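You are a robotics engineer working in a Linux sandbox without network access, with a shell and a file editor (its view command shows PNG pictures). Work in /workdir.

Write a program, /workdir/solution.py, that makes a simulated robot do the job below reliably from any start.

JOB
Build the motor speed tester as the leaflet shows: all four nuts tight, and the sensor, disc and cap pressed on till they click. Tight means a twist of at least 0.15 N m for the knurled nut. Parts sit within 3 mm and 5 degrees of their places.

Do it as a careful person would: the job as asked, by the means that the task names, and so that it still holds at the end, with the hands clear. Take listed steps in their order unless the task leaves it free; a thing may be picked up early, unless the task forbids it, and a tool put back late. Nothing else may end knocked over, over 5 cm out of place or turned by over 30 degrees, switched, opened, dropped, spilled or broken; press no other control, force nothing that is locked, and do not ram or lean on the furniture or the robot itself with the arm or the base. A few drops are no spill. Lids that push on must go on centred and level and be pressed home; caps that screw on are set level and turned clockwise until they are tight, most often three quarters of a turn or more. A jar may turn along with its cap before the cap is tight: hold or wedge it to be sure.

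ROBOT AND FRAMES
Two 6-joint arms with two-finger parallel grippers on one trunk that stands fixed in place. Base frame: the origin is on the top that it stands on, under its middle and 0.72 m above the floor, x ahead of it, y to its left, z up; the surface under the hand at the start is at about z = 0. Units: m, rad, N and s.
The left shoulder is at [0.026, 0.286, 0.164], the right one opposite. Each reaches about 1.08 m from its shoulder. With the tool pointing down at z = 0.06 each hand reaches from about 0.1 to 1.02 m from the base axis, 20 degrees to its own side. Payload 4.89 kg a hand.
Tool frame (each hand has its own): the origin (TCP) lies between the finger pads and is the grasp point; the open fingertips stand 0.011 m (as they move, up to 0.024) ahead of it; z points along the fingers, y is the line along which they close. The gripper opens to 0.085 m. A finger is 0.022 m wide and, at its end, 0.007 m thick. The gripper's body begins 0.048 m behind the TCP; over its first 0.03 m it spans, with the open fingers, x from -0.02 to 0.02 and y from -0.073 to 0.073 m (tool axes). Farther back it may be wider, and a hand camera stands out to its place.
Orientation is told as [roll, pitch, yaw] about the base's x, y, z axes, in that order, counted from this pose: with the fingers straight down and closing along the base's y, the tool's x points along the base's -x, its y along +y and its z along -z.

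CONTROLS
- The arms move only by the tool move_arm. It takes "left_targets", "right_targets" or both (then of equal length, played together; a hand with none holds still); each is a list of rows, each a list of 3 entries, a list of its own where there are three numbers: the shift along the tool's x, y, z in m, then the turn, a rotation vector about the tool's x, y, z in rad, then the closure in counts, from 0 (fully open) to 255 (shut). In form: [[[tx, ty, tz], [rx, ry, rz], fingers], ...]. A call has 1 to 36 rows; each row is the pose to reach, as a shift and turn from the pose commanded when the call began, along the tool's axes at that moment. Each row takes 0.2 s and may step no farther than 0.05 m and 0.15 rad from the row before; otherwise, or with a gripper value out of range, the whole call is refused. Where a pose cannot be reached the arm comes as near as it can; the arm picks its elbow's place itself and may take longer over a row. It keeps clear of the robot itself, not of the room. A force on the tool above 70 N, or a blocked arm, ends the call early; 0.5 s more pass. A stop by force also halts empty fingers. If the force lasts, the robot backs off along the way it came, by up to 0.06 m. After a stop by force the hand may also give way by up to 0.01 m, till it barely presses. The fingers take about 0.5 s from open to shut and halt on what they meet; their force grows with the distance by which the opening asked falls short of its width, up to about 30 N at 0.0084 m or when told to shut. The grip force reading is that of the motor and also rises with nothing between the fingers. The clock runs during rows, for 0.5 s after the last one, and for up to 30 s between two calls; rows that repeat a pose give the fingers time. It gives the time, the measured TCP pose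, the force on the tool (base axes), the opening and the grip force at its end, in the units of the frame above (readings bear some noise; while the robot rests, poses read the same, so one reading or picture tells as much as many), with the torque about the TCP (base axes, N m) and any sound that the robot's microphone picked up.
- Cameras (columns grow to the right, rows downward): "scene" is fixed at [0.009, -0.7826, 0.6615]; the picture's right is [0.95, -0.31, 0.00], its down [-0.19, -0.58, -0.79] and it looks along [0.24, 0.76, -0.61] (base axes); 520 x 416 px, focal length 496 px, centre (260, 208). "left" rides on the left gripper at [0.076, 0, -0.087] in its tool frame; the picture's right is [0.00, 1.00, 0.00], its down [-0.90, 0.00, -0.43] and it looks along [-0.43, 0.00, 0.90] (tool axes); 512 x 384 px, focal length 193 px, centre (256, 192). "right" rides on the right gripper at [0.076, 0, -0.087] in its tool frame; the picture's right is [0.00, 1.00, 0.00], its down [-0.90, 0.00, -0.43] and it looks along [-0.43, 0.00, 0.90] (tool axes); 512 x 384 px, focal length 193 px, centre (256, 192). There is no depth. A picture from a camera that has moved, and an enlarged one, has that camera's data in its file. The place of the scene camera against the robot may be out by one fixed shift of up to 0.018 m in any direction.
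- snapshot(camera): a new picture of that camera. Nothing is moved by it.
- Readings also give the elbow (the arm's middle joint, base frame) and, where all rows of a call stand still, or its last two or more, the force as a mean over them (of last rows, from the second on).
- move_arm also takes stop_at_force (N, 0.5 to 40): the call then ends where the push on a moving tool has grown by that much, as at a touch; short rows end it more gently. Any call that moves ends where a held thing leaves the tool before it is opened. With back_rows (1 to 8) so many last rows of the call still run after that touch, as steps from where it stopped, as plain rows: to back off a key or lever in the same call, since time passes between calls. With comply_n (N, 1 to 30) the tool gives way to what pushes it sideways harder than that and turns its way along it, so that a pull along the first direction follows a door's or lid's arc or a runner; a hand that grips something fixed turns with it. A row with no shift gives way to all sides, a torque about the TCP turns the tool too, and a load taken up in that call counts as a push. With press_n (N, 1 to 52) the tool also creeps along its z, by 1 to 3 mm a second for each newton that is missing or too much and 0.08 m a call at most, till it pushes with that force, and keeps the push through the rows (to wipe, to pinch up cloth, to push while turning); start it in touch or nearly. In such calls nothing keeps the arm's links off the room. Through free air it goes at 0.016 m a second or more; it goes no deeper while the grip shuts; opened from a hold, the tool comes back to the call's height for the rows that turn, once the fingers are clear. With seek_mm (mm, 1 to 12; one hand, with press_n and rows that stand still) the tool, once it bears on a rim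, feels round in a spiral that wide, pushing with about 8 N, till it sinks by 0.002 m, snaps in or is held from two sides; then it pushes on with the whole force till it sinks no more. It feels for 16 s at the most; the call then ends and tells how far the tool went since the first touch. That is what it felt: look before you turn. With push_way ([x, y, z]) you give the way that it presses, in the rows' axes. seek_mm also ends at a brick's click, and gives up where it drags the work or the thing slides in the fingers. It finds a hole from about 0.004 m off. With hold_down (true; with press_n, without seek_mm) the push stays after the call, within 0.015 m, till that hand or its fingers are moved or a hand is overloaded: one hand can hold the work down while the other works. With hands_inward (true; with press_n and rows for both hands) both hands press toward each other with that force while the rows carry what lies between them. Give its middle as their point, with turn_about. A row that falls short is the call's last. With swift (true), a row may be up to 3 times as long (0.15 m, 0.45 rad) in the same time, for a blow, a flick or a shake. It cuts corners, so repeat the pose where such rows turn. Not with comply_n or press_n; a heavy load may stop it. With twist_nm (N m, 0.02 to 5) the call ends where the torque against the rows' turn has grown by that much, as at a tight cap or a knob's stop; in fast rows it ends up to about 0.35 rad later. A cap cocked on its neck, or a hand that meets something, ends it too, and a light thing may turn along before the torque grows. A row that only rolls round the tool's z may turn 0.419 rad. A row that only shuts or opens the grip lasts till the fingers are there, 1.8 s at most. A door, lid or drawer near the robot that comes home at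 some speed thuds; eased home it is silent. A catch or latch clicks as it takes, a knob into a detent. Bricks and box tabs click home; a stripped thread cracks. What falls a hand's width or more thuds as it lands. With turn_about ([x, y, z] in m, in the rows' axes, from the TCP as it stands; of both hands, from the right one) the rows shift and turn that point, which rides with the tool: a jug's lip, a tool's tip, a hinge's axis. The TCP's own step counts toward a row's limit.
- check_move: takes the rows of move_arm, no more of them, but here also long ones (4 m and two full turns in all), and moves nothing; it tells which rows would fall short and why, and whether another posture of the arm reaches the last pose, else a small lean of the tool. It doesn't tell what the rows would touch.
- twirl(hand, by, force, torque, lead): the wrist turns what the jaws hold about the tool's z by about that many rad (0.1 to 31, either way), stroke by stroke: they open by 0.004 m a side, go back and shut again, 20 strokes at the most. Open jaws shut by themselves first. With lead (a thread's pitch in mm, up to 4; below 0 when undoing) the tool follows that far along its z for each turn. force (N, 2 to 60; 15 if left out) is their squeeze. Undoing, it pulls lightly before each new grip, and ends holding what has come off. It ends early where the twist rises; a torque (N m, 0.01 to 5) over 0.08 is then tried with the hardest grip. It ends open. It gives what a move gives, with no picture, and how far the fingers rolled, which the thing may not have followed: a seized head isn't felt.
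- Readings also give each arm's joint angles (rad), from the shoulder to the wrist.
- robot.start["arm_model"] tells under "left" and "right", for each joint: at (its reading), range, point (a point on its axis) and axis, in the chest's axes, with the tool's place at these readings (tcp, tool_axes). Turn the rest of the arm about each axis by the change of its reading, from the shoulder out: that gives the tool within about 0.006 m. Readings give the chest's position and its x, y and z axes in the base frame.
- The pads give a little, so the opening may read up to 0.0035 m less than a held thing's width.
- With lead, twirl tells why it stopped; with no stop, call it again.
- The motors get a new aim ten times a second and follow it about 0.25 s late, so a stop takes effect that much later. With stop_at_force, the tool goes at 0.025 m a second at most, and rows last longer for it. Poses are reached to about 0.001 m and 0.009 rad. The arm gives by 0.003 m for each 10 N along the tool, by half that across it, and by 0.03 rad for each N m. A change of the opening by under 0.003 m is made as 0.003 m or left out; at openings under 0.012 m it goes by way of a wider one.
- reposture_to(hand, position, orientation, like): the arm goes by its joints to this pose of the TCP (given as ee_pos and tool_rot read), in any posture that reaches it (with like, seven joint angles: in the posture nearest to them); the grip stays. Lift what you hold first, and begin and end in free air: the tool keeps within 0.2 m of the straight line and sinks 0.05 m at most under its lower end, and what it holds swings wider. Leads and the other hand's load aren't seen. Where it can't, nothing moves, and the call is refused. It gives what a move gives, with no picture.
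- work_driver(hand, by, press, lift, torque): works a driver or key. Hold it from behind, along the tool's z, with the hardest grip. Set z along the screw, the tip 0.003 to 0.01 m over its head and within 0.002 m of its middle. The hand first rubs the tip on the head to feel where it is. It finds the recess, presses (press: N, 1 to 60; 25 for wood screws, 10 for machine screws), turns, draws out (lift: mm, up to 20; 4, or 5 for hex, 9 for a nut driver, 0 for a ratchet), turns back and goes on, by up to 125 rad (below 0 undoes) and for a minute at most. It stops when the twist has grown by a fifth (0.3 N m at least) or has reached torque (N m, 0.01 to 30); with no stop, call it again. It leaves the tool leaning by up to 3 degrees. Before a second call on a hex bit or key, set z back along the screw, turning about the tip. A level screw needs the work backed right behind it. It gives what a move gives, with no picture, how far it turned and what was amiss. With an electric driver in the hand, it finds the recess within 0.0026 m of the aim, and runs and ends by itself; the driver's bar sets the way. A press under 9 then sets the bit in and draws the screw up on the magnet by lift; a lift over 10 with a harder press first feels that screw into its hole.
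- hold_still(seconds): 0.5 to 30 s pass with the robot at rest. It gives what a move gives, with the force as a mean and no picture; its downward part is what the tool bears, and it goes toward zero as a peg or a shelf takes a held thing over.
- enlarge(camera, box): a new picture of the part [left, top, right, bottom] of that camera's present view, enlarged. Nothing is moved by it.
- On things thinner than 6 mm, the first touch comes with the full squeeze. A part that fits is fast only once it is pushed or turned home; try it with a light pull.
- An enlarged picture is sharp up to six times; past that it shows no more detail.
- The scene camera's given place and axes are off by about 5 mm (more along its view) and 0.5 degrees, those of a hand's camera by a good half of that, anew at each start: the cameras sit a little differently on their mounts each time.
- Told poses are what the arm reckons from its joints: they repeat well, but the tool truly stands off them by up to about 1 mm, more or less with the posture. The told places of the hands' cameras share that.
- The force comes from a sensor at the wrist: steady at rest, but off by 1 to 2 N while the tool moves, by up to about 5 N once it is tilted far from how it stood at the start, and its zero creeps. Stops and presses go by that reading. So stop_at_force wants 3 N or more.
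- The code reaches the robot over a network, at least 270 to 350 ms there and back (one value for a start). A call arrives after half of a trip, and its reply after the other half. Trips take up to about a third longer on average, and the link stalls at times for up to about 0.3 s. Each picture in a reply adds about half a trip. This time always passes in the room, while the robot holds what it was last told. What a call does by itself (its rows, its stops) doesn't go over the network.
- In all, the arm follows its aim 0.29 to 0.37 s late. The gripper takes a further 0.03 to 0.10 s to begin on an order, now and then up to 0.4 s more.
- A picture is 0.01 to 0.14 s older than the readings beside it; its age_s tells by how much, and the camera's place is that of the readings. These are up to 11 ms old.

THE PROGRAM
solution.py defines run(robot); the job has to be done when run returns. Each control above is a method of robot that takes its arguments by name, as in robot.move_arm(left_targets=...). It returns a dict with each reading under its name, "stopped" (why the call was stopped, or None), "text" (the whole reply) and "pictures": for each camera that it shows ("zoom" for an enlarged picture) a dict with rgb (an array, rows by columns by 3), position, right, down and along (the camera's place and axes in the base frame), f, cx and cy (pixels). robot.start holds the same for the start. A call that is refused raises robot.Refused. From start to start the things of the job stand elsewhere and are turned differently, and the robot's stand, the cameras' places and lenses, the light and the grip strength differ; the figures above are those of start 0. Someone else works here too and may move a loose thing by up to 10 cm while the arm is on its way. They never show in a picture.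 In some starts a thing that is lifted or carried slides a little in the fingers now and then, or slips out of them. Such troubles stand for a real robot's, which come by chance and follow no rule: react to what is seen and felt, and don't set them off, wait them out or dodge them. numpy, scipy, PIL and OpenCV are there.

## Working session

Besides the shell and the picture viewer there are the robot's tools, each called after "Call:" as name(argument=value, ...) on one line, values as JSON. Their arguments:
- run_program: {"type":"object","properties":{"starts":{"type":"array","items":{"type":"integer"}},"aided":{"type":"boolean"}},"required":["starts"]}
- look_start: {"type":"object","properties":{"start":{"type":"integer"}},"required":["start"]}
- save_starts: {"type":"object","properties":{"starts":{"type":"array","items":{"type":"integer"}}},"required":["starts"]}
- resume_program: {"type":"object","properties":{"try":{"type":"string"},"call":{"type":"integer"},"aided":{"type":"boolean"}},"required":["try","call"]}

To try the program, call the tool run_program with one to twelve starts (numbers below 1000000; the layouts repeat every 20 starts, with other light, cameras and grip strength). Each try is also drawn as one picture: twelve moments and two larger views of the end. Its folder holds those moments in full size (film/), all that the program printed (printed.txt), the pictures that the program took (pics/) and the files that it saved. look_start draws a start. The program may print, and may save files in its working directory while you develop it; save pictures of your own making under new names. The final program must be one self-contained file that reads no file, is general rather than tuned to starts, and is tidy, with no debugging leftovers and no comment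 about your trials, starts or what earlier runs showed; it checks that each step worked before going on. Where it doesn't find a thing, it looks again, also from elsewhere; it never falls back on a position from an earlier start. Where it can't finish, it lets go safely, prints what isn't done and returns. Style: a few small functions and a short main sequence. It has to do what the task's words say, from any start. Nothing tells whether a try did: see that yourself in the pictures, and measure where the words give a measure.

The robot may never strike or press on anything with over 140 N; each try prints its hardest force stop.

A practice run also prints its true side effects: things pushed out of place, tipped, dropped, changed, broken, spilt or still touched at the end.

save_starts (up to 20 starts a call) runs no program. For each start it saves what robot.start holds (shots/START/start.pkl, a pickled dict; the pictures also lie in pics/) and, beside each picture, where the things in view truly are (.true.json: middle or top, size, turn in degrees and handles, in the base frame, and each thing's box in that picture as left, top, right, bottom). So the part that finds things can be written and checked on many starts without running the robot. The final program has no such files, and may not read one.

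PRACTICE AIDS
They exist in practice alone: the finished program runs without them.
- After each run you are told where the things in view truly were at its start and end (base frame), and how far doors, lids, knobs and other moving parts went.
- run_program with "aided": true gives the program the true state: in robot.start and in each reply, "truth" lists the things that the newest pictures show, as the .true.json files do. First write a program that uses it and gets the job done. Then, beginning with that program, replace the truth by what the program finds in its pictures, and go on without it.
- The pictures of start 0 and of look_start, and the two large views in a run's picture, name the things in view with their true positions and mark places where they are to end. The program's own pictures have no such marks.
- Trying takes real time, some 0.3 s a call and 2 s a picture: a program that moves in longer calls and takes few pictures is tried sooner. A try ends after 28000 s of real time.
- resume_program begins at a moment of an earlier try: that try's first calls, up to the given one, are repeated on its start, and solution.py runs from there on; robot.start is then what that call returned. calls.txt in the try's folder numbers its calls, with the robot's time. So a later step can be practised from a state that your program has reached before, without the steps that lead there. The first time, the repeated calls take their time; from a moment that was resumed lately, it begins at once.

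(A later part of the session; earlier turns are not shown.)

```bash
cd /workdir && sed -n 28,52p src/c_vision.py; cat src/d_arm.py src/e_bench.py
```

```text
                    cv2.fillConvexPoly(self.clear, cv2.convexHull(np.int32(self.pixels(points))), 0)

    @property
    def camera(self):
        return self.told @ nudge(self.mount)

    def depth(self, points):
        return moved(inv(self.camera), points)[..., 2]

    def pixels(self, points):
        seen = moved(inv(self.camera), points)
        return seen[..., :2] / np.maximum(seen[..., 2:], 1e-3) * self.focal + self.middle

    def normals(self, points, ways):
        """Where edges lie in the picture, and the directions across them."""
        at = self.pixels(points)
        along = self.pixels(points + 1e-4 * ways) - at
        return at, along[..., ::-1] * [1, -1] / (np.linalg.norm(along, axis=-1, keepdims=True) + 1e-9)

    def visible(self, thing, others=()):
        points, eye = moved(thing.pose, thing.shape.edges), self.camera[:3, 3]
        seen = lookup(self.clear, self.pixels(points)[None])[0] > 0.99
        for other in (*self.cover, *others):
            seen &= ~other.hides(points, eye)
        return seen & ~thing.hides(points + thing.shape.smooth * (points - eye), eye)


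# ---------------------------------------------------------------- the arm

FULL_OPENING = 0.085
TO_TOOL = np.array([-1, 1, -1, -1, 1, -1])
JITTER = np.diag([0.0003] * 3 + [0.003] * 3) ** 2


class Arm:
    """One arm, moved to absolute poses of its hand."""

    def __init__(self, robot, side):
        self.robot, self.side = robot, side
        self.sign = 1 if side == "right" else -1
        self.shoulder = np.add(robot.start["chest position"],
                               robot.start["arm_model"][side]["point"][0])
        self.reply, self.sounds, self.opening = robot.start, [], FULL_OPENING
        self.aim, self.doubt = self.hand, JITTER

    def read(self, name):
        return self.reply[f"{self.side}_{name}"]

    @property
    def hand(self):
        return pose(*self.read("ee_pos"), *self.read("tool_rot")[::-1])

    def posture(self, H):
        """The arm's heading, its wrist's roll and its upper arm's lean; None out of reach."""
        wrist = moved(H, [0, 0, 0.242]) - self.shoulder
        if np.hypot(*wrist[:2]) < 0.15:
            return None
        heading = (np.arctan2(wrist[1], wrist[0])
                   - self.sign * np.arcsin(0.134 / np.hypot(*wrist[:2])))
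        across = np.array([-np.sin(heading), np.cos(heading), 0])
        ahead = np.cross(across, H[:3, 2])
        ahead /= np.linalg.norm(ahead)
        roll = np.arctan2(-ahead @ H[:3, 1], ahead @ H[:3, 0])
        fold = wrist - 0.1 * ahead - 0.134 * self.sign * across
        span = np.linalg.norm(fold)
        if not 0.15 < span < 0.8:
            return None
        lean = (np.arctan2(fold @ np.cross(across, [0, 0, 1]), fold[2])
                - np.arccos((0.425 ** 2 + span ** 2 - 0.392 ** 2) / (2 * 0.425 * span)))
        return heading, roll, lean

    def body(self, H):
        """The arm's foot, its shoulder, which swings low over the table, and its upper arm."""
        heading, _, lean = self.posture(H)
        joint = pose(*self.shoulder, heading)
        return [Thing(COLUMN, pose(*self.shoulder[:2])),
                Thing(HOUSING, joint @ pose(roll=-self.sign * PI / 2)),
                Thing(UPPER_ARM, joint @ pose(y=0.134 * self.sign, pitch=lean))]

    def reaches(self, H):
        """Whether the arm takes this pose without meeting a stop or itself."""
        posture = self.posture(H)
        return (posture is not None and abs(posture[1]) < 2.8 and posture[2] > -0.88
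                and all(Thing(gripper(40), H).gap(link) > margin
                        for link, margin in zip(self.body(H), (0.015, 0.022, 0.022))))

    def swings_clear(self, H, things):
        """Whether the shoulder passes all these things as the arm swings outward to H."""
        for thing in things:
            if apart(thing.pose, pose(*self.shoulder)) < 0.22 + thing.shape.radius:
                x, y, z = (moved(thing.pose, thing.shape.skin) - [*self.shoulder[:2], 0]).T
                radius = np.maximum(np.hypot(x, y), 0.07)
                limits = self.sign * np.arctan2(y, x) - np.arccos(0.07 / radius)
                if np.any((radius < 0.215) & (z > 0.085) & (limits > self.sign * self.posture(H)[0])):
                    return False
        return True

    def route(self, A, B):
        """Poses from A to B: straight, but wide of the shoulder and of the wrist's stop."""
        def spell(H):
            x, y, z = H[:3, 3] - self.shoulder
            heading, roll, _ = self.posture(H) or (np.arctan2(y, x), 0, 0)
            yaw = heading + roll + wrap(yaw_of(H) - heading - roll)
            lean = Rotation.from_matrix((H @ pose(yaw=-yaw))[:3, :3]).as_rotvec()
            return np.r_[x, y, z, lean, yaw]

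        line = np.linspace(spell(A), spell(B), 400)
        radius = np.hypot(line[:, 0], line[:, 1])
        wide = np.minimum(np.linspace(radius[0], radius[-1], 400), 0.3)
        line[:, :2] *= np.maximum(1, wide / radius)[:, None]
        steps = np.diff(line, axis=0)
        cost = np.maximum(np.linalg.norm(steps[:, :3], axis=1) / 0.044,
                          np.linalg.norm(steps[:, 3:], axis=1) / 0.13).cumsum()
        marks = np.linspace(0, cost[-1], int(cost[-1]) + 2)[1:]
        return [pose(*self.shoulder) @ nudge(p) @ pose(yaw=p[6])
                for p in line[1 + np.searchsorted(cost, marks)]]

    def rows(self, path):
        closure = int(round(255 * (1 - self.opening / FULL_OPENING)))
        steps = [step_to(self.aim, H) * TO_TOOL for H in path]
        return {f"{self.side}_targets": [[list(s[:3]), list(s[3:]), closure] for s in steps]}

    def hear(self, reply, wanted=None):
        """Take in a reply, and reckon from it the pose that the arm now aims at."""
        self.reply = reply
        self.sounds += re.findall("heard: (.*)", reply["text"])
        if "left the tool" in (reply["stopped"] or ""):
            self.aim, self.doubt = self.hand, JITTER
            raise Failed("the part slipped out of the fingers")
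        if wanted is None or np.any(abs(step_to(wanted, self.hand)) > [0.003] * 3 + [0.03] * 3):
            self.aim, self.doubt = self.hand, JITTER
            return False
        back = inv(wanted) @ self.aim
        carry = np.kron(np.eye(2), back[:3, :3])
        carry[:3, 3:] = np.cross(back[:3, 3], back[:3, :3], axis=0)
        doubt = carry @ self.doubt @ carry.T + 0.01 * JITTER
        gain = doubt @ inv(doubt + JITTER)
        self.aim, self.doubt = wanted @ nudge(gain @ step_to(wanted, self.hand)), doubt - gain @ doubt
        return True

    def follow(self, path, **options):
        """Play a path; tell whether it ran to its end."""
        while path:
            part, path = path[:30], path[30:]
            reply = self.robot.move_arm(**self.rows(part + part[-1:]), **options)
            if not self.hear(reply, None if reply["stopped"] else part[-1]):
                return False
        return True

    def press(self, force, **options):
        """Push down with this force."""
        down = list(-self.aim[2, :3] * TO_TOOL[:3])
        self.hear(self.robot.move_arm(**self.rows([self.aim] * 4), press_n=force, push_way=down, **options))

    def straight(self, H, row=0.04, **options):
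        step = step_to(self.aim, H)
        count = int(max(np.linalg.norm(step[:3]) / row, np.linalg.norm(step[3:]) / 0.135)) + 1
        path = [self.aim @ nudge(step * k / count) for k in range(1, count + 1)]
        return self.follow(path, **options)

    def set_fingers(self, opening):
        self.opening = min(opening, FULL_OPENING)
        self.follow([self.aim])

    def way(self, H, height, wide=0.0):
        """The poses up to the given height, along it no nearer the arm's axis than wide, and down to H."""
        def outward(P):
            line = P[:2, 3] - self.shoulder[:2]
            return pose(*line * max(0, wide / np.hypot(*line) - 1)) @ P

        top = max(height, H[2, 3])
        A, B = raised(self.aim, max(0, top - self.aim[2, 3])), raised(H, top - H[2, 3])
        return [[P for ends in zip(leg, leg[1:]) if abs(step_to(*ends)).max() > 1e-4 for P in self.route(*ends)]
                for leg in ([self.aim, A], [A, outward(A), outward(B), B], [B, H])]

    def travel(self, path):
        if not self.follow(path) and (self.reply["stopped"] or apart(self.aim, path[-1]) > 0.03):
            raise Failed("the arm did not get there")

    def stand_aside(self):
        """Draw the hand in and swing it out to the arm's own side."""
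        rest = pose(*self.shoulder[:2], 0.35, -1.4 * self.sign) @ pose(0.485 - 0.065 * self.sign)
        if apart(self.aim, rest) > 0.02:
            line = self.aim[:2, 3] - self.shoulder[:2]
            for H in pose(*self.shoulder[:2] + 0.42 * line / np.hypot(*line), 0.35), rest:
                self.travel(sum(self.way(H, 0.35), []))


# ---------------------------------------------------------------- the bench

CAMERA = pose(-0.076, 0, 0.087)
TURNS = np.arange(24) * PI / 12
SAFE_Z = 0.145
STATIONS = (0.24, -0.29), (0.44, -0.29), (0.44, 0), (0.24, 0), (0.44, 0.29), (0.24, 0.29)
PARTS = {BOARD: 1, PLATE: 1, NUT: 4, MOTOR: 1, SENSOR: 1, DISC: 1, CAP: 1}
SEEN, SURE, PLAIN = 0.45, 0.65, 0.85  # shares of an outline that a picture has to show


class Bench:
    """The working arm, its camera, and all that is known to stand on the table."""

    def __init__(self, robot):
        self.robot, self.mount = robot, np.zeros(6)
        self.middle = find_mat(View(robot.start["pictures"]["scene"], np.zeros(6)))
        sides = ("left", "right") if self.middle > 0 else ("right", "left")
        self.arm, self.idle = (Arm(robot, side) for side in sides)
        self.lens = View(robot.start["pictures"][self.arm.side], self.mount)
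        self.lens.told = inv(self.arm.hand) @ self.lens.told
        self.scenery, self.loose, self.tester, self.held = [], [], [], None
        self.hazards, self.failed, self.survey, self.view, self.rounds = [], [], None, None, 0
        self.marks, self.changes, self.source = 1.0, [], None

    def things(self, but=None):
        return [thing for thing in self.scenery + self.loose + self.tester if thing is not but]

    def deck(self):
        """The part that tells best where the tester stands."""
        return [thing for thing in self.tester if thing.shape in (BASE, PLATE)][-1]

    def load(self, H):
        """What the hand holds, with the hand at H."""
        return [replace(self.held, pose=H @ self.held.pose)] if self.held else []

    def fingers(self, H):
        return Thing(gripper(round(1000 * max(self.arm.opening, self.arm.read("opening")))), H)

    def clearance(self, H):
        return gap([self.fingers(H)] + self.load(H), self.things())

    def allows(self, H):
        """Whether the arm, with its load, can take this pose."""
        return (self.arm.reaches(H) and gap(self.load(H), self.arm.body(H)) > 0.02
                and self.arm.swings_clear(H, self.loose + self.tester + self.hazards))

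    def go(self, H):
        """Travel to H, high and wide enough for the hand and its load to clear everything."""
        hang, ways = max([0.025] + [-part.lowest() for part in self.load(pose())]), []
        for top, wide in product(np.arange(SAFE_Z, 0.3, 0.025) + hang, (0, 0.3, 0.42)):
            up, level, down = self.arm.way(H, top, wide)
            room = np.array([self.clearance(P) for P in level])
            if np.all(room > 0):
                ways.append((sum(room < 0.015) + sum(not self.allows(P) for P in level), up + level + down))
                if not ways[-1][0]:
                    break
        if not ways:
            raise OutOfReach("there is no clear way for the hand")
        self.arm.travel(min(ways, key=lambda way: way[0])[1])

    def look(self, thing=None, margin=0.012):
        """A picture from the hand; enlarged on the thing, if one is given."""
        arm = self.arm
        if thing is None:
            picture = self.robot.snapshot(camera=arm.side)["pictures"][arm.side]
        else:
            points = moved(inv(arm.hand) @ thing.pose, thing.shape.edges)
            at, size = self.lens.pixels(points), np.array(self.lens.clear.shape[::-1])
            pad = margin * self.lens.focal / self.lens.depth(points).mean()
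            half = np.clip(np.ptp(at, axis=0) / 2 + pad, size / 12, size / 2)
            middle = np.clip((at.min(0) + at.max(0)) / 2, half, size - half)
            box = [int(side) for side in np.r_[middle - half, middle + half]]
            picture = self.robot.enlarge(camera=arm.side, box=box)["pictures"]["zoom"]
        hand = Thing(gripper(max(0, round(1000 * arm.read("opening")) - 2)), arm.hand)
        return View(picture, self.mount, [hand] + arm.body(arm.hand))

    def viewpoint(self, thing, roll=0.0, rise=0.0, aside=0.0):
        """A free pose of the hand, with about that roll, whose camera looks down on the thing."""
        top = moved(thing.pose, [0, 0, thing.shape.height])
        height = rise + max(0.26 - top[2], 0.14, 2 * thing.shape.radius)
        options = []
        for yaw, lean, up in product(TURNS, (0, 0.2, 0.4, 0.6), (0, 0.1)):
            H = pose(*top, yaw, lean) @ pose(-0.1 * height, aside, height + up) @ inv(CAMERA)
            if self.arm.posture(H):
                options.append((4 * lean + 30 * up + abs(self.arm.posture(H)[1] - roll), H))
        for _, H in sorted(options, key=lambda option: option[0]):
            if self.allows(H) and self.clearance(H) > 0.02:
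                return H
        raise OutOfReach(f"there is no place from which to look at the {thing.shape.name}")

    def spot(self, thing, spread=None, margin=0.012):
        """The thing where a new picture from here shows it, or None."""
        self.view = self.look(thing, margin)
        seen = measure(thing, [self.view], spread, self.things(but=thing) + self.load(self.arm.hand))
        if seen.score > SEEN and (not seen.shape.smooth or self.view.shows_colour(seen)):
            return seen

    def inspect(self, thing, spread=None):
        """The thing where it is seen from close above, if need be from two sides, or None."""
        for roll, aside in (0, 0), (1.6, 0.04):
            self.go(self.viewpoint(thing, roll, aside=aside))
            if seen := self.spot(thing, spread, 0.03 if thing.shape.radius < 0.04 else 0.012):
                return seen

    def place_tester(self, deck):
        """Move the whole tester along with its deck."""
        shift = deck.pose @ inv(self.deck().pose)
        if abs(yaw_of(shift)) > PI / 2:
            shift = deck.pose @ pose(yaw=PI) @ inv(self.deck().pose)
        for thing in self.tester:
            thing.pose = shift @ thing.pose

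    def follow_tester(self):
        deck = self.spot(self.deck(), (0.004, 0.004, 0, 0, 0, 0.03))
        if not deck:
            raise Failed("the tester is not where it was")
        self.place_tester(deck)

    def calibrate_on(self, thing):
        views = []
        for stance in (0, 0.1, 0), (-1.6, 0, 0), (0, 0, 0.07), (0, 0, -0.07), (1.6, 0, 0):
            self.go(self.viewpoint(thing, *stance))
            views.append(self.look(thing, 0.02))
        calibrate(thing, views)

    def look_round(self):
        """Picture the table from the robot's middle outward, as far as the shoulder swings clear."""
        views, shift = [], 0.03 * np.sin(np.array([2, 1]) * self.rounds)
        self.rounds += 1
        for x, y in STATIONS + shift:
            hands = [pose(x - back, self.middle - self.arm.sign * y, 0.38, 0, 0.18) @ inv(CAMERA)
                     for back in (0, 0.04, 0.08)]
            for H in [H for H in hands if self.allows(H) and self.clearance(H) > 0.015][:1]:
                self.go(H)
                views.append(self.look())
                views[-1].mask(views[-1].cover + self.load(H))
                near = Survey(views, self.arm.shoulder[1], 0.206, (0.246, 0.4))
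                self.hazards = [thing for shape, least in ((BASE, 0.42), (MOTOR, 0.5))
                                for thing in near.candidates(shape, 1) if thing.score > least]
        if not self.scenery:
            leaflets = find_leaflets(views, self.middle)
            wall = Thing(WALL, pose(np.median([leaflet.pose[0, 3] for leaflet in leaflets] or [0.45])))
            self.scenery = [wall, Thing(TRUNK, pose())] + self.idle.body(self.idle.hand) + leaflets
        for view in views:
            view.mask(self.scenery[2:])
        return views

    def find_base(self, views):
        for guess in Survey(views, self.middle).candidates(BASE, 4):
            if base := self.inspect(guess, (0.01, 0.01, 0.008, 0, 0, 0.06)):
                self.tester = [Thing(BASE, pose(*base.pose[:2, 3], 0, yaw_of(base.pose)))]
                return self.calibrate_on(self.deck())
        raise Failed("the base is not to be seen")

    def find_tester(self, views):
        """Look for the tester where it stood and then nearby. A part lying on it may hide it."""
        deck, before = self.deck(), replace(self.deck())
        guesses = Survey(views, self.middle).candidates(deck.shape, 2, [deck.pose[2, 3].round(3)])
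        for guess in [before] + [guess for guess in guesses if apart(guess.pose, deck.pose) < 0.15]:
            self.place_tester(guess)
            seen = self.inspect(deck, (0.01, 0.01, 0, 0, 0, 0.06))
            if seen and (guess is before or seen.score > SURE):
                return self.place_tester(seen)
        self.place_tester(before)

    def take_stock(self):
        """Look round, find the tester, and list the parts that lie loose and the places that changed."""
        hand, views = self.arm.hand, self.look_round()
        posts = [part for part in self.loose if part.shape is POST and part.pose[2, 3] < 0.004]
        self.loose = []
        (self.find_tester if self.tester else self.find_base)(views)
        for view in views:
            view.mask(self.tester)
        self.survey, self.hazards = Survey(views, self.middle), []
        self.changes = sorted(self.survey.changes(self.marks), key=partial(apart, hand))
        self.marks = np.minimum(self.marks, self.survey.marks())
        taken = [thing.shape.upright for thing in self.tester + self.load(pose())]
        for shape, count in PARTS.items():
            self.loose += self.survey.candidates(shape, count - taken.count(shape))
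        if taken.count(POST) < 4:
            self.loose += posts + [Thing(POST, self.loose[0].pose @ pose(x / 1000, y / 1000, 0.008))
                                   for x, y in PEGS]

    def picture(self, thing, aside=0.0):
        self.go(self.viewpoint(thing, aside=aside))
        self.view = self.look(thing, 0.02)
        return self.view

    def recognise(self, shape, place):
        """Such a part, standing or fallen, where close pictures show one about this place; or None."""
        view = self.picture(Thing(PATCH, pose(*place[:2, 3])))
        on_plate = self.deck().shape is PLATE and apart(place, self.deck().pose) < 0.15
        floors = (0.0, 0.012, 0.112) if on_plate else (0.0, 0.012)
        guesses = Survey([view], place[1, 3], place[0, 3], (0.07, 0.07)).guesses(shape, floors)
        rough = [fit for fit in likeliest(guesses, [view], self.tester)
                 if all(apart(fit.pose, part.pose) > 0.008 for part in self.tester if part.shape is shape)]
        while rough:
            first = max(rough, key=lambda fit: fit.score - 5 * apart(fit.pose, place))
            here = [fit for fit in rough if apart(fit.pose, first.pose) < 0.02]
            rough = [fit for fit in rough if fit not in here]
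            if here[0].score < (0.7 if shape is POST else 0.55):
                continue
            views = [self.picture(here[0], aside) for aside in (0.04, -0.04)]
            for fit in likeliest(here[:5], views, self.tester)[:1]:
                if fit.score > (PLAIN if shape is POST else 0.6):
                    return self.enlist(fit)

    def find(self, part):
        """A part that is believed to lie loose, as it is seen from close by; None if it is not there."""
        self.loose = [thing for thing in self.loose if thing is not part]
        with suppress(OutOfReach):
            seen, shape = self.inspect(part), part.shape.upright
            if seen and (seen.score > PLAIN or not shape.falls):
                return self.enlist(seen)
            return self.recognise(shape, part.pose)

    def enlist(self, part):
        """List a part that the last picture shows, turned and the way up that its key tells."""
        shape = part.shape.upright
        if part.pose[2, 3] < 0.003 and tilt_of(part.pose) < 0.06:
            part.pose = pose(*part.pose[:2, 3], 0, yaw_of(part.pose))
        if part.shape in OVERTURNED and self.view.mottled(replace(part, shape=OVERTURNED[shape])):
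            part.shape = OVERTURNED[shape]
        elif part.shape in (PLATE, MOTOR, DISC):
            poses, merits = key_merits(part, [self.view])
            part.pose = poses[merits.argmax()]
        self.loose = [part] + [thing for thing in self.loose if thing.shape.upright is not shape
                               or shape in (POST, NUT) and apart(thing.pose, part.pose) > 0.012]
        return part

    def strays(self, shape):
        """The parts of this shape that lie where the table has changed, or on the tester."""
        for place in self.changes + [self.deck().pose @ pose(x) for x in (-0.05, 0.05)]:
            with suppress(OutOfReach):
                yield self.recognise(shape, place)

    def find_all(self, shape, fell):
        """The loose parts of this shape, one by one. After a fall, the places that changed come first."""
        def others():
            yield from (self.find(guess) for guess in self.survey.candidates(shape, 3) if guess.score > 0.3)

        known = (self.find(part) for part in list(self.loose) if part.shape.upright is shape)
        strays = self.strays(shape)
        return filter(None, chain(strays, known, others()) if fell else chain(known, others(), strays))
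```

```bash
cd /workdir && cat src/f_hold.py
```

```text
# ---------------------------------------------------------------- taking hold and putting down

@dataclass
class Grip:
    """The hand's pose in a part's own axes, the width between the pads and the opening before."""
    pose: np.ndarray
    width: float
    opening: float


HOLDS = {  # where the fingertips meet, and the widths at even turns round the part
    BASE: ((-0.08, 0, 0.045), [0.006] * 2),
    POST: ((0, 0, 0.064), [0.015] * 4),
    PLATE: ((0, 0, 0.001), [0.058] * 2),
    NUT: ((0, 0, 0.004), [0.022] * 24),
    MOTOR: ((0, -0.001, 0.089), [0.008, 0.010] * 2),
    SENSOR: ((0, 0, 0.009), [0.028, 0.022] * 2),
    DISC: ((0, 0, 0.0055), [0.025] * 24),
    CAP: ((0, 0, 0.003), [0.026] * 24),
    POST_DOWN: ((0, 0, 0.003), [0.015] * 2),
    MOTOR_DOWN: ((-0.06, 0, 0.009), [0.034] * 2),
    NUT_LEANING: ((0, 0, 0.004), [0.022] * 2),
    NUT_DOWN: ((0.001, 0, 0.0045), [0.022, 0.014] * 2),
    NUT_OVER: ((0, 0, 0.003), [0.022] * 24),
    CAP_DOWN: ((0.001, 0, 0.006), [0.026, 0.019] * 2),
    CAP_OVER: ((0, 0, 0.003), [0.026] * 24),
    SENSOR_LEANING: ((0, 0, 0.005), [0.028] * 2),
    SENSOR_DOWN: ((0, 0, 0.005), [0.028] * 2),
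    SENSOR_STEEP: ((0, 0, 0.009), [0.022] * 2),
    SENSOR_ON_END: ((0, 0, 0.008), [0.022] * 2),
    SENSOR_OVER: ((0, 0, 0.003), [0.028] * 2),
}
LEANS = 0, 0.25, -0.25, 0.45, -0.45, 0.65, -0.65, 0.85, -0.85
SHIFTS = {POST_DOWN: (0.017, -0.017, 0.034, -0.034), MOTOR_DOWN: (0.015, 0.03, -0.012)}


def grips(shape, lean=0.0):
    """The ways to hold a part. A leaning hand takes it with the lower corner of its pads."""
    tips, widths = HOLDS[shape]
    for (k, width), room in product(enumerate(widths), (0.014, 0.008)):
        corner = raised(pose(*tips, 2 * PI * k / len(widths), lean), 0.002 * abs(lean))
        yield Grip(corner @ pose(-0.007 * np.sign(lean), 0, tip_length(width)), width, width + room)


def shifted_grips(shape):
    """Upright grips beside the middle, for a part that lies close to something else."""
    if shape in SHIFTS:
        return [replace(grip, pose=pose(x) @ grip.pose) for grip in grips(shape) for x in SHIFTS[shape]]
    return [replace(grip, pose=grip.pose @ pose(x)) for grip in grips(shape) for x in (0.007, -0.007)]


def tipping_grips(shape):
    """The grips of a hand that leans toward a fallen part's top, and will set it down leaning back."""
    half = (tilt_of(shape.lie) - tilt_of(shape.tipped.lie)) / 2
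    return [grip for lean in (half + 0.15, half + 0.05) for grip in grips(shape, lean)
            if not shape.period or abs(wrap(yaw_of(grip.pose), shape.period)) < 0.1]


def strain(bench, H, opening, but=None):
    """How awkward a pose of the hand is; infinite where it can't be taken."""
    if not all(bench.allows(H @ pose(z=back)) for back in (0, 0.06, 0.12)):
        return np.inf
    hands = [Thing(gripper(round(1000 * opening)), H @ pose(z=back)) for back in (0, 0.04, 0.08)]
    room = gap(hands, bench.things(but))
    if room < 0.001 or hands[0].lowest() < -0.002:
        return np.inf
    return 0.01 / room + 0.1 * bench.arm.posture(H)[1] ** 2


def clutter(view, H, opening):
    """How much there is to be seen where the fingers would come down."""
    ys = opening / 2 + np.arange(0.001, 0.017, 0.001)
    spots = np.array(list(product(np.arange(-0.013, 0.014, 0.001), np.r_[-ys, ys], [-0.02])))
    return np.linalg.norm(lookup(view.field, view.pixels(moved(H, spots))[None]), axis=2).mean()


def ranked_grips(bench, part, *choices):
    """The grips that can take the part from where it lies and have not failed there; of each choice, easy ones first."""
    def cost(grip):
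        H = part.pose @ grip.pose
        for failed in bench.failed:
            miss = abs(step_to(H, failed.pose))
            if grip.opening == failed.opening and miss[:3].max() < 0.004 and miss[3:].max() < 0.1:
                return np.inf
        return (strain(bench, H, grip.opening, part) + 8 * clutter(bench.view, H, grip.opening)
                + 0.006 / (grip.opening - grip.width))

    for choice in choices:
        options = sorted(((cost(grip), grip) for grip in choice), key=lambda pair: pair[0])
        yield from (grip for price, grip in options if price < np.inf)


def grasp(bench, part, grip):
    """Close the fingers on a part, after a last look at it."""
    arm = bench.arm
    arm.opening = grip.opening
    bench.failed.append(replace(grip, pose=part.pose @ grip.pose))
    bench.go(part.pose @ grip.pose @ pose(z=0.12))
    arm.straight(part.pose @ grip.pose @ pose(z=0.045))
    seen = bench.spot(part, (0.003, 0.003, 0, 0, 0, part.shape.play[5] / 4))
    if not seen:
        raise Failed(f"the {part.shape.name} is no longer there")
    H = seen.pose @ grip.pose
    arm.straight(H @ pose(z=0.035))
    if not arm.straight(H, stop_at_force=6) and step_to(H, arm.hand)[2] > 0.003:
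        raise Failed("something is in the fingers' way")
    arm.set_fingers(0)
    if abs(arm.read("opening") - grip.width) > 0.003:
        raise Failed(f"the fingers did not close on the {part.shape.name}")
    bench.failed.pop()
    x, _, z = step_to(arm.hand, H)[:3]
    return Thing(part.shape, pose(x, 0, z) @ inv(grip.pose), pivot=grip.pose)


def pick(bench, part, grip):
    arm = bench.arm
    bench.held, bench.source = grasp(bench, part, grip), part
    bench.loose.remove(part)
    H = arm.aim
    arm.straight(raised(H, 0.025), stop_at_force=15)
    if not arm.straight(H @ pose(z=0.08) if tilt_of(H) < 0.1 else raised(H @ pose(z=0.05), 0.025)):
        raise Failed(f"the {part.shape.name} did not come along")


def measure_held(bench):
    """See how the part sits in the fingers, and whether it has slid along them."""
    hand = bench.arm.hand
    part = bench.load(hand)[0]
    views, shape = [bench.look(part, 0.016)], part.shape
    narrow = shape in (POST, SENSOR)  # between the pads, their size does not tell their depth
    spread = np.array([0.004, 0.0025, 0.008, 0, 0.05 * (shape.radius > 0.04), min(0.02, shape.period)])
    seen = measure(part, views, spread * [1, 1, not narrow, 1, 1, 1])
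    if seen.score < SURE or narrow and step_to(part.pose @ part.pivot, seen.pose @ part.pivot)[0] < -0.0022:
        spread[0] *= 0.025 if narrow else 1
        slides = np.arange(0.004, shape.height - HOLDS[shape][0][2], 0.008)
        fits = [measure(replace(part, pose=raised(part.pose, -slide)), views, spread) for slide in slides]
        seen = max(fits + [seen] * (not narrow), key=lambda fit: fit.score)
    if seen.score < SEEN:
        raise Failed(f"the {shape.name} does not sit well in the fingers")
    bench.held.pose = inv(hand) @ seen.pose


def let_go(bench):
    """Open the fingers a little and draw back."""
    bench.held = None
    bench.arm.set_fingers(bench.arm.read("opening") + 0.008)
    bench.arm.straight(bench.arm.aim @ pose(z=0.06), stop_at_force=20)


def free_poses(bench, shape, near):
    """Poses within easy reach in which a part would stand clear of all that shows, the nearest first."""
    places = np.array(list(product(np.arange(0.15, 0.56, 0.015), bench.middle + np.arange(-0.4, 0.4, 0.015))))
    places = places[np.linalg.norm(places - bench.arm.shoulder[:2], axis=1) > 0.28 + shape.radius / 2]
    footprint = shape.skin[np.unique((shape.skin[:, :2] / 0.008).round(), axis=0, return_index=True)[1]]
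    rooms = np.array([bench.survey.room(places[:, None] + moved(pose(yaw=yaw), footprint)[:, :2]).min(1)
                      for yaw in TURNS[::2]]).T.clip(0, 0.035)
    for k in np.argsort(np.linalg.norm(places - near[:2, 3], axis=1) - 20 * rooms.max(1)):
        if rooms[k].max() > 0.008:
            yield [pose(*places[k], 0, yaw) for yaw in TURNS[::2][rooms[k] > 0.8 * rooms[k].max()]]


def put_down(bench, keep_free=()):
    """Set the held part down on a free place, else where it came from. A fallen one needs room to be tipped up."""
    arm, shape = bench.arm, bench.held.shape
    onward = tipping_grips(shape) if shape is not shape.upright else []

    def options():
        for poses in free_poses(bench, shape, arm.aim):
            poses = [P for P in poses if gap([Thing(shape, P)], [*bench.things(), *keep_free]) > 0.025]
            hands = [P @ inv(bench.held.pose) for P in poses]
            hands = [raised(H, max(0, -bench.fingers(H).lowest())) for H in hands]
            strains = [strain(bench, H, arm.read("opening") + 0.008) for H in hands]
            for k in np.argsort(strains):
                if strains[k] < np.inf and (not onward or any(strain(bench, poses[k] @ grip.pose, grip.opening) < 1.2
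                                                              for grip in onward[::4])):
                    yield hands[k]
        if bench.source.shape is shape and not keep_free:
            yield bench.source.pose @ inv(bench.held.pose)

    H = next(options(), None)
    if H is None:
        raise Failed(f"there is no room to put the {shape.name} down")
    bench.go(raised(H, 0.045))
    arm.straight(raised(H, -0.005), stop_at_force=4)
    if arm.hand[2, 3] - H[2, 3] > 0.03:
        raise Failed(f"something lies under the {shape.name}")
    foot = bench.load(arm.hand)[0].pose
    let_go(bench)
    bench.loose.insert(0, Thing(shape, pose(*foot[:2, 3], 0, yaw_of(foot))))
    return bench.loose[0]


def move_aside(bench, part, keep_free=()):
    """Take a part from an awkward place, with the hand leaning as far as it must, to an easy one."""
    upright, *leaning = (grips(part.shape, lean) for lean in LEANS)
    for grip in ranked_grips(bench, part, upright, shifted_grips(part.shape), *leaning):
        pick(bench, part, grip)
        return put_down(bench, keep_free)


def tip_up(bench, part):
    """Turn a fallen part back toward upright, by a quarter turn at the most."""
    shape = part.shape
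    for grip in ranked_grips(bench, part, tipping_grips(shape)) if shape is not shape.upright else []:
        pick(bench, part, grip)
        tipped = pose(yaw=yaw_of(grip.pose)) @ shape.lie @ inv(shape.tipped.lie)
        bench.held = Thing(shape.tipped, bench.held.pose @ tipped)
        return put_down(bench)


# ---------------------------------------------------------------- making room to work

def stud_reach(bench, base, studs=STUDS):
    """How far the nearest of these studs is from the arm's own axis, with the base at this pose."""
    return np.hypot(*(moved(base, rim(studs, 0) / 1000) - bench.arm.shoulder)[:, :2].T).min()


def swing(bench, base, way):
    """Poses of the base as it turns about its far end, until its near end is in easy reach."""
    path = [base.pose]
    while stud_reach(bench, path[-1], STUDS[:2]) < 0.262 and len(path) < 45:
        path.append(path[-1] @ pose(0.08, yaw=0.045 * way) @ pose(-0.08))
    return path


def stud_grips(bench, base, path):
    """The low grips on a near stud that the hand can keep all along this path."""
    fixed = [thing for thing in bench.things(but=base) if thing.shape.height > 0.04]
    for lean, side in product(LEANS[3:], (0.025, -0.025)):
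        for grip in grips(BASE, lean):
            grip.pose = pose(y=side) @ grip.pose
            hands = [Thing(gripper(20), P @ grip.pose) for P in path[::-3]]
            if (strain(bench, base.pose @ grip.pose, grip.opening) < np.inf
                    and all(bench.arm.reaches(hand.pose) for hand in hands) and gap(hands, fixed) > 0.005):
                yield grip


def draw_out(bench, base):
    """Swing the base's near end out to where the hand can stand upright over it."""
    base.pose = min((base.pose, base.pose @ pose(yaw=PI)), key=lambda P: stud_reach(bench, P, STUDS[:2]))
    plans = []
    for path in swing(bench, base, 1), swing(bench, base, -1):
        swept = [Thing(BASE, P) for P in path[:0:-3]]
        in_way = [thing for thing in bench.things(but=base) if gap(swept, [thing]) < 0.012]
        grip = next(stud_grips(bench, base, path), None)
        if grip and all(thing.shape in (NUT, MOTOR, SENSOR, DISC, CAP) for thing in in_way):
            plans.append((len(path) + 8 * len(in_way), path, swept, in_way, grip))
    if not plans:
        raise Failed("there is no room to draw the base out")
    _, path, swept, in_way, grip = min(plans, key=lambda plan: plan[0])
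    bench.robot.note("DRAG", base, len(path), Thing(BASE, path[-1]), Thing(BASE, grip.pose), *in_way)
    for part in filter(None, map(bench.find, in_way)):
        if not move_aside(bench, part, swept):
            raise Failed(f"the {part.shape.name} is in the base's way")
    hold = grasp(bench, base, grip)
    bench.arm.follow([bench.arm.aim @ hold.pose @ inv(path[0]) @ P @ inv(hold.pose) for P in path])
    end = bench.arm.hand @ hold.pose
    base.pose = pose(*end[:2, 3], 0, yaw_of(end))
    let_go(bench)


def make_room(bench):
    """Clear the sweep of the arm's shoulder, and bring the base within easy reach."""
    outmost = pose(0.24, bench.middle - bench.arm.sign * 0.35, 0.3)
    for _ in range(4):
        motors = [part for part in bench.loose if part.shape is MOTOR]
        if not bench.arm.swings_clear(outmost, motors):
            if motor := bench.find(motors[0]):
                move_aside(bench, motor)
        elif len(bench.tester) == 1 and stud_reach(bench, bench.deck().pose) < 0.245:
            draw_out(bench, bench.deck())
        else:
            return
        bench.take_stock()
    raise Failed("there is no room for the arm to work")


def gather(bench):
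    """Bring parts out from beside the arm's foot, before the tester bars the way there."""
    near = [part for part in bench.loose if apart(part.pose, pose(*bench.arm.shoulder)) < 0.17]
    for part in filter(None, map(bench.find, near)):
        move_aside(bench, part)
```

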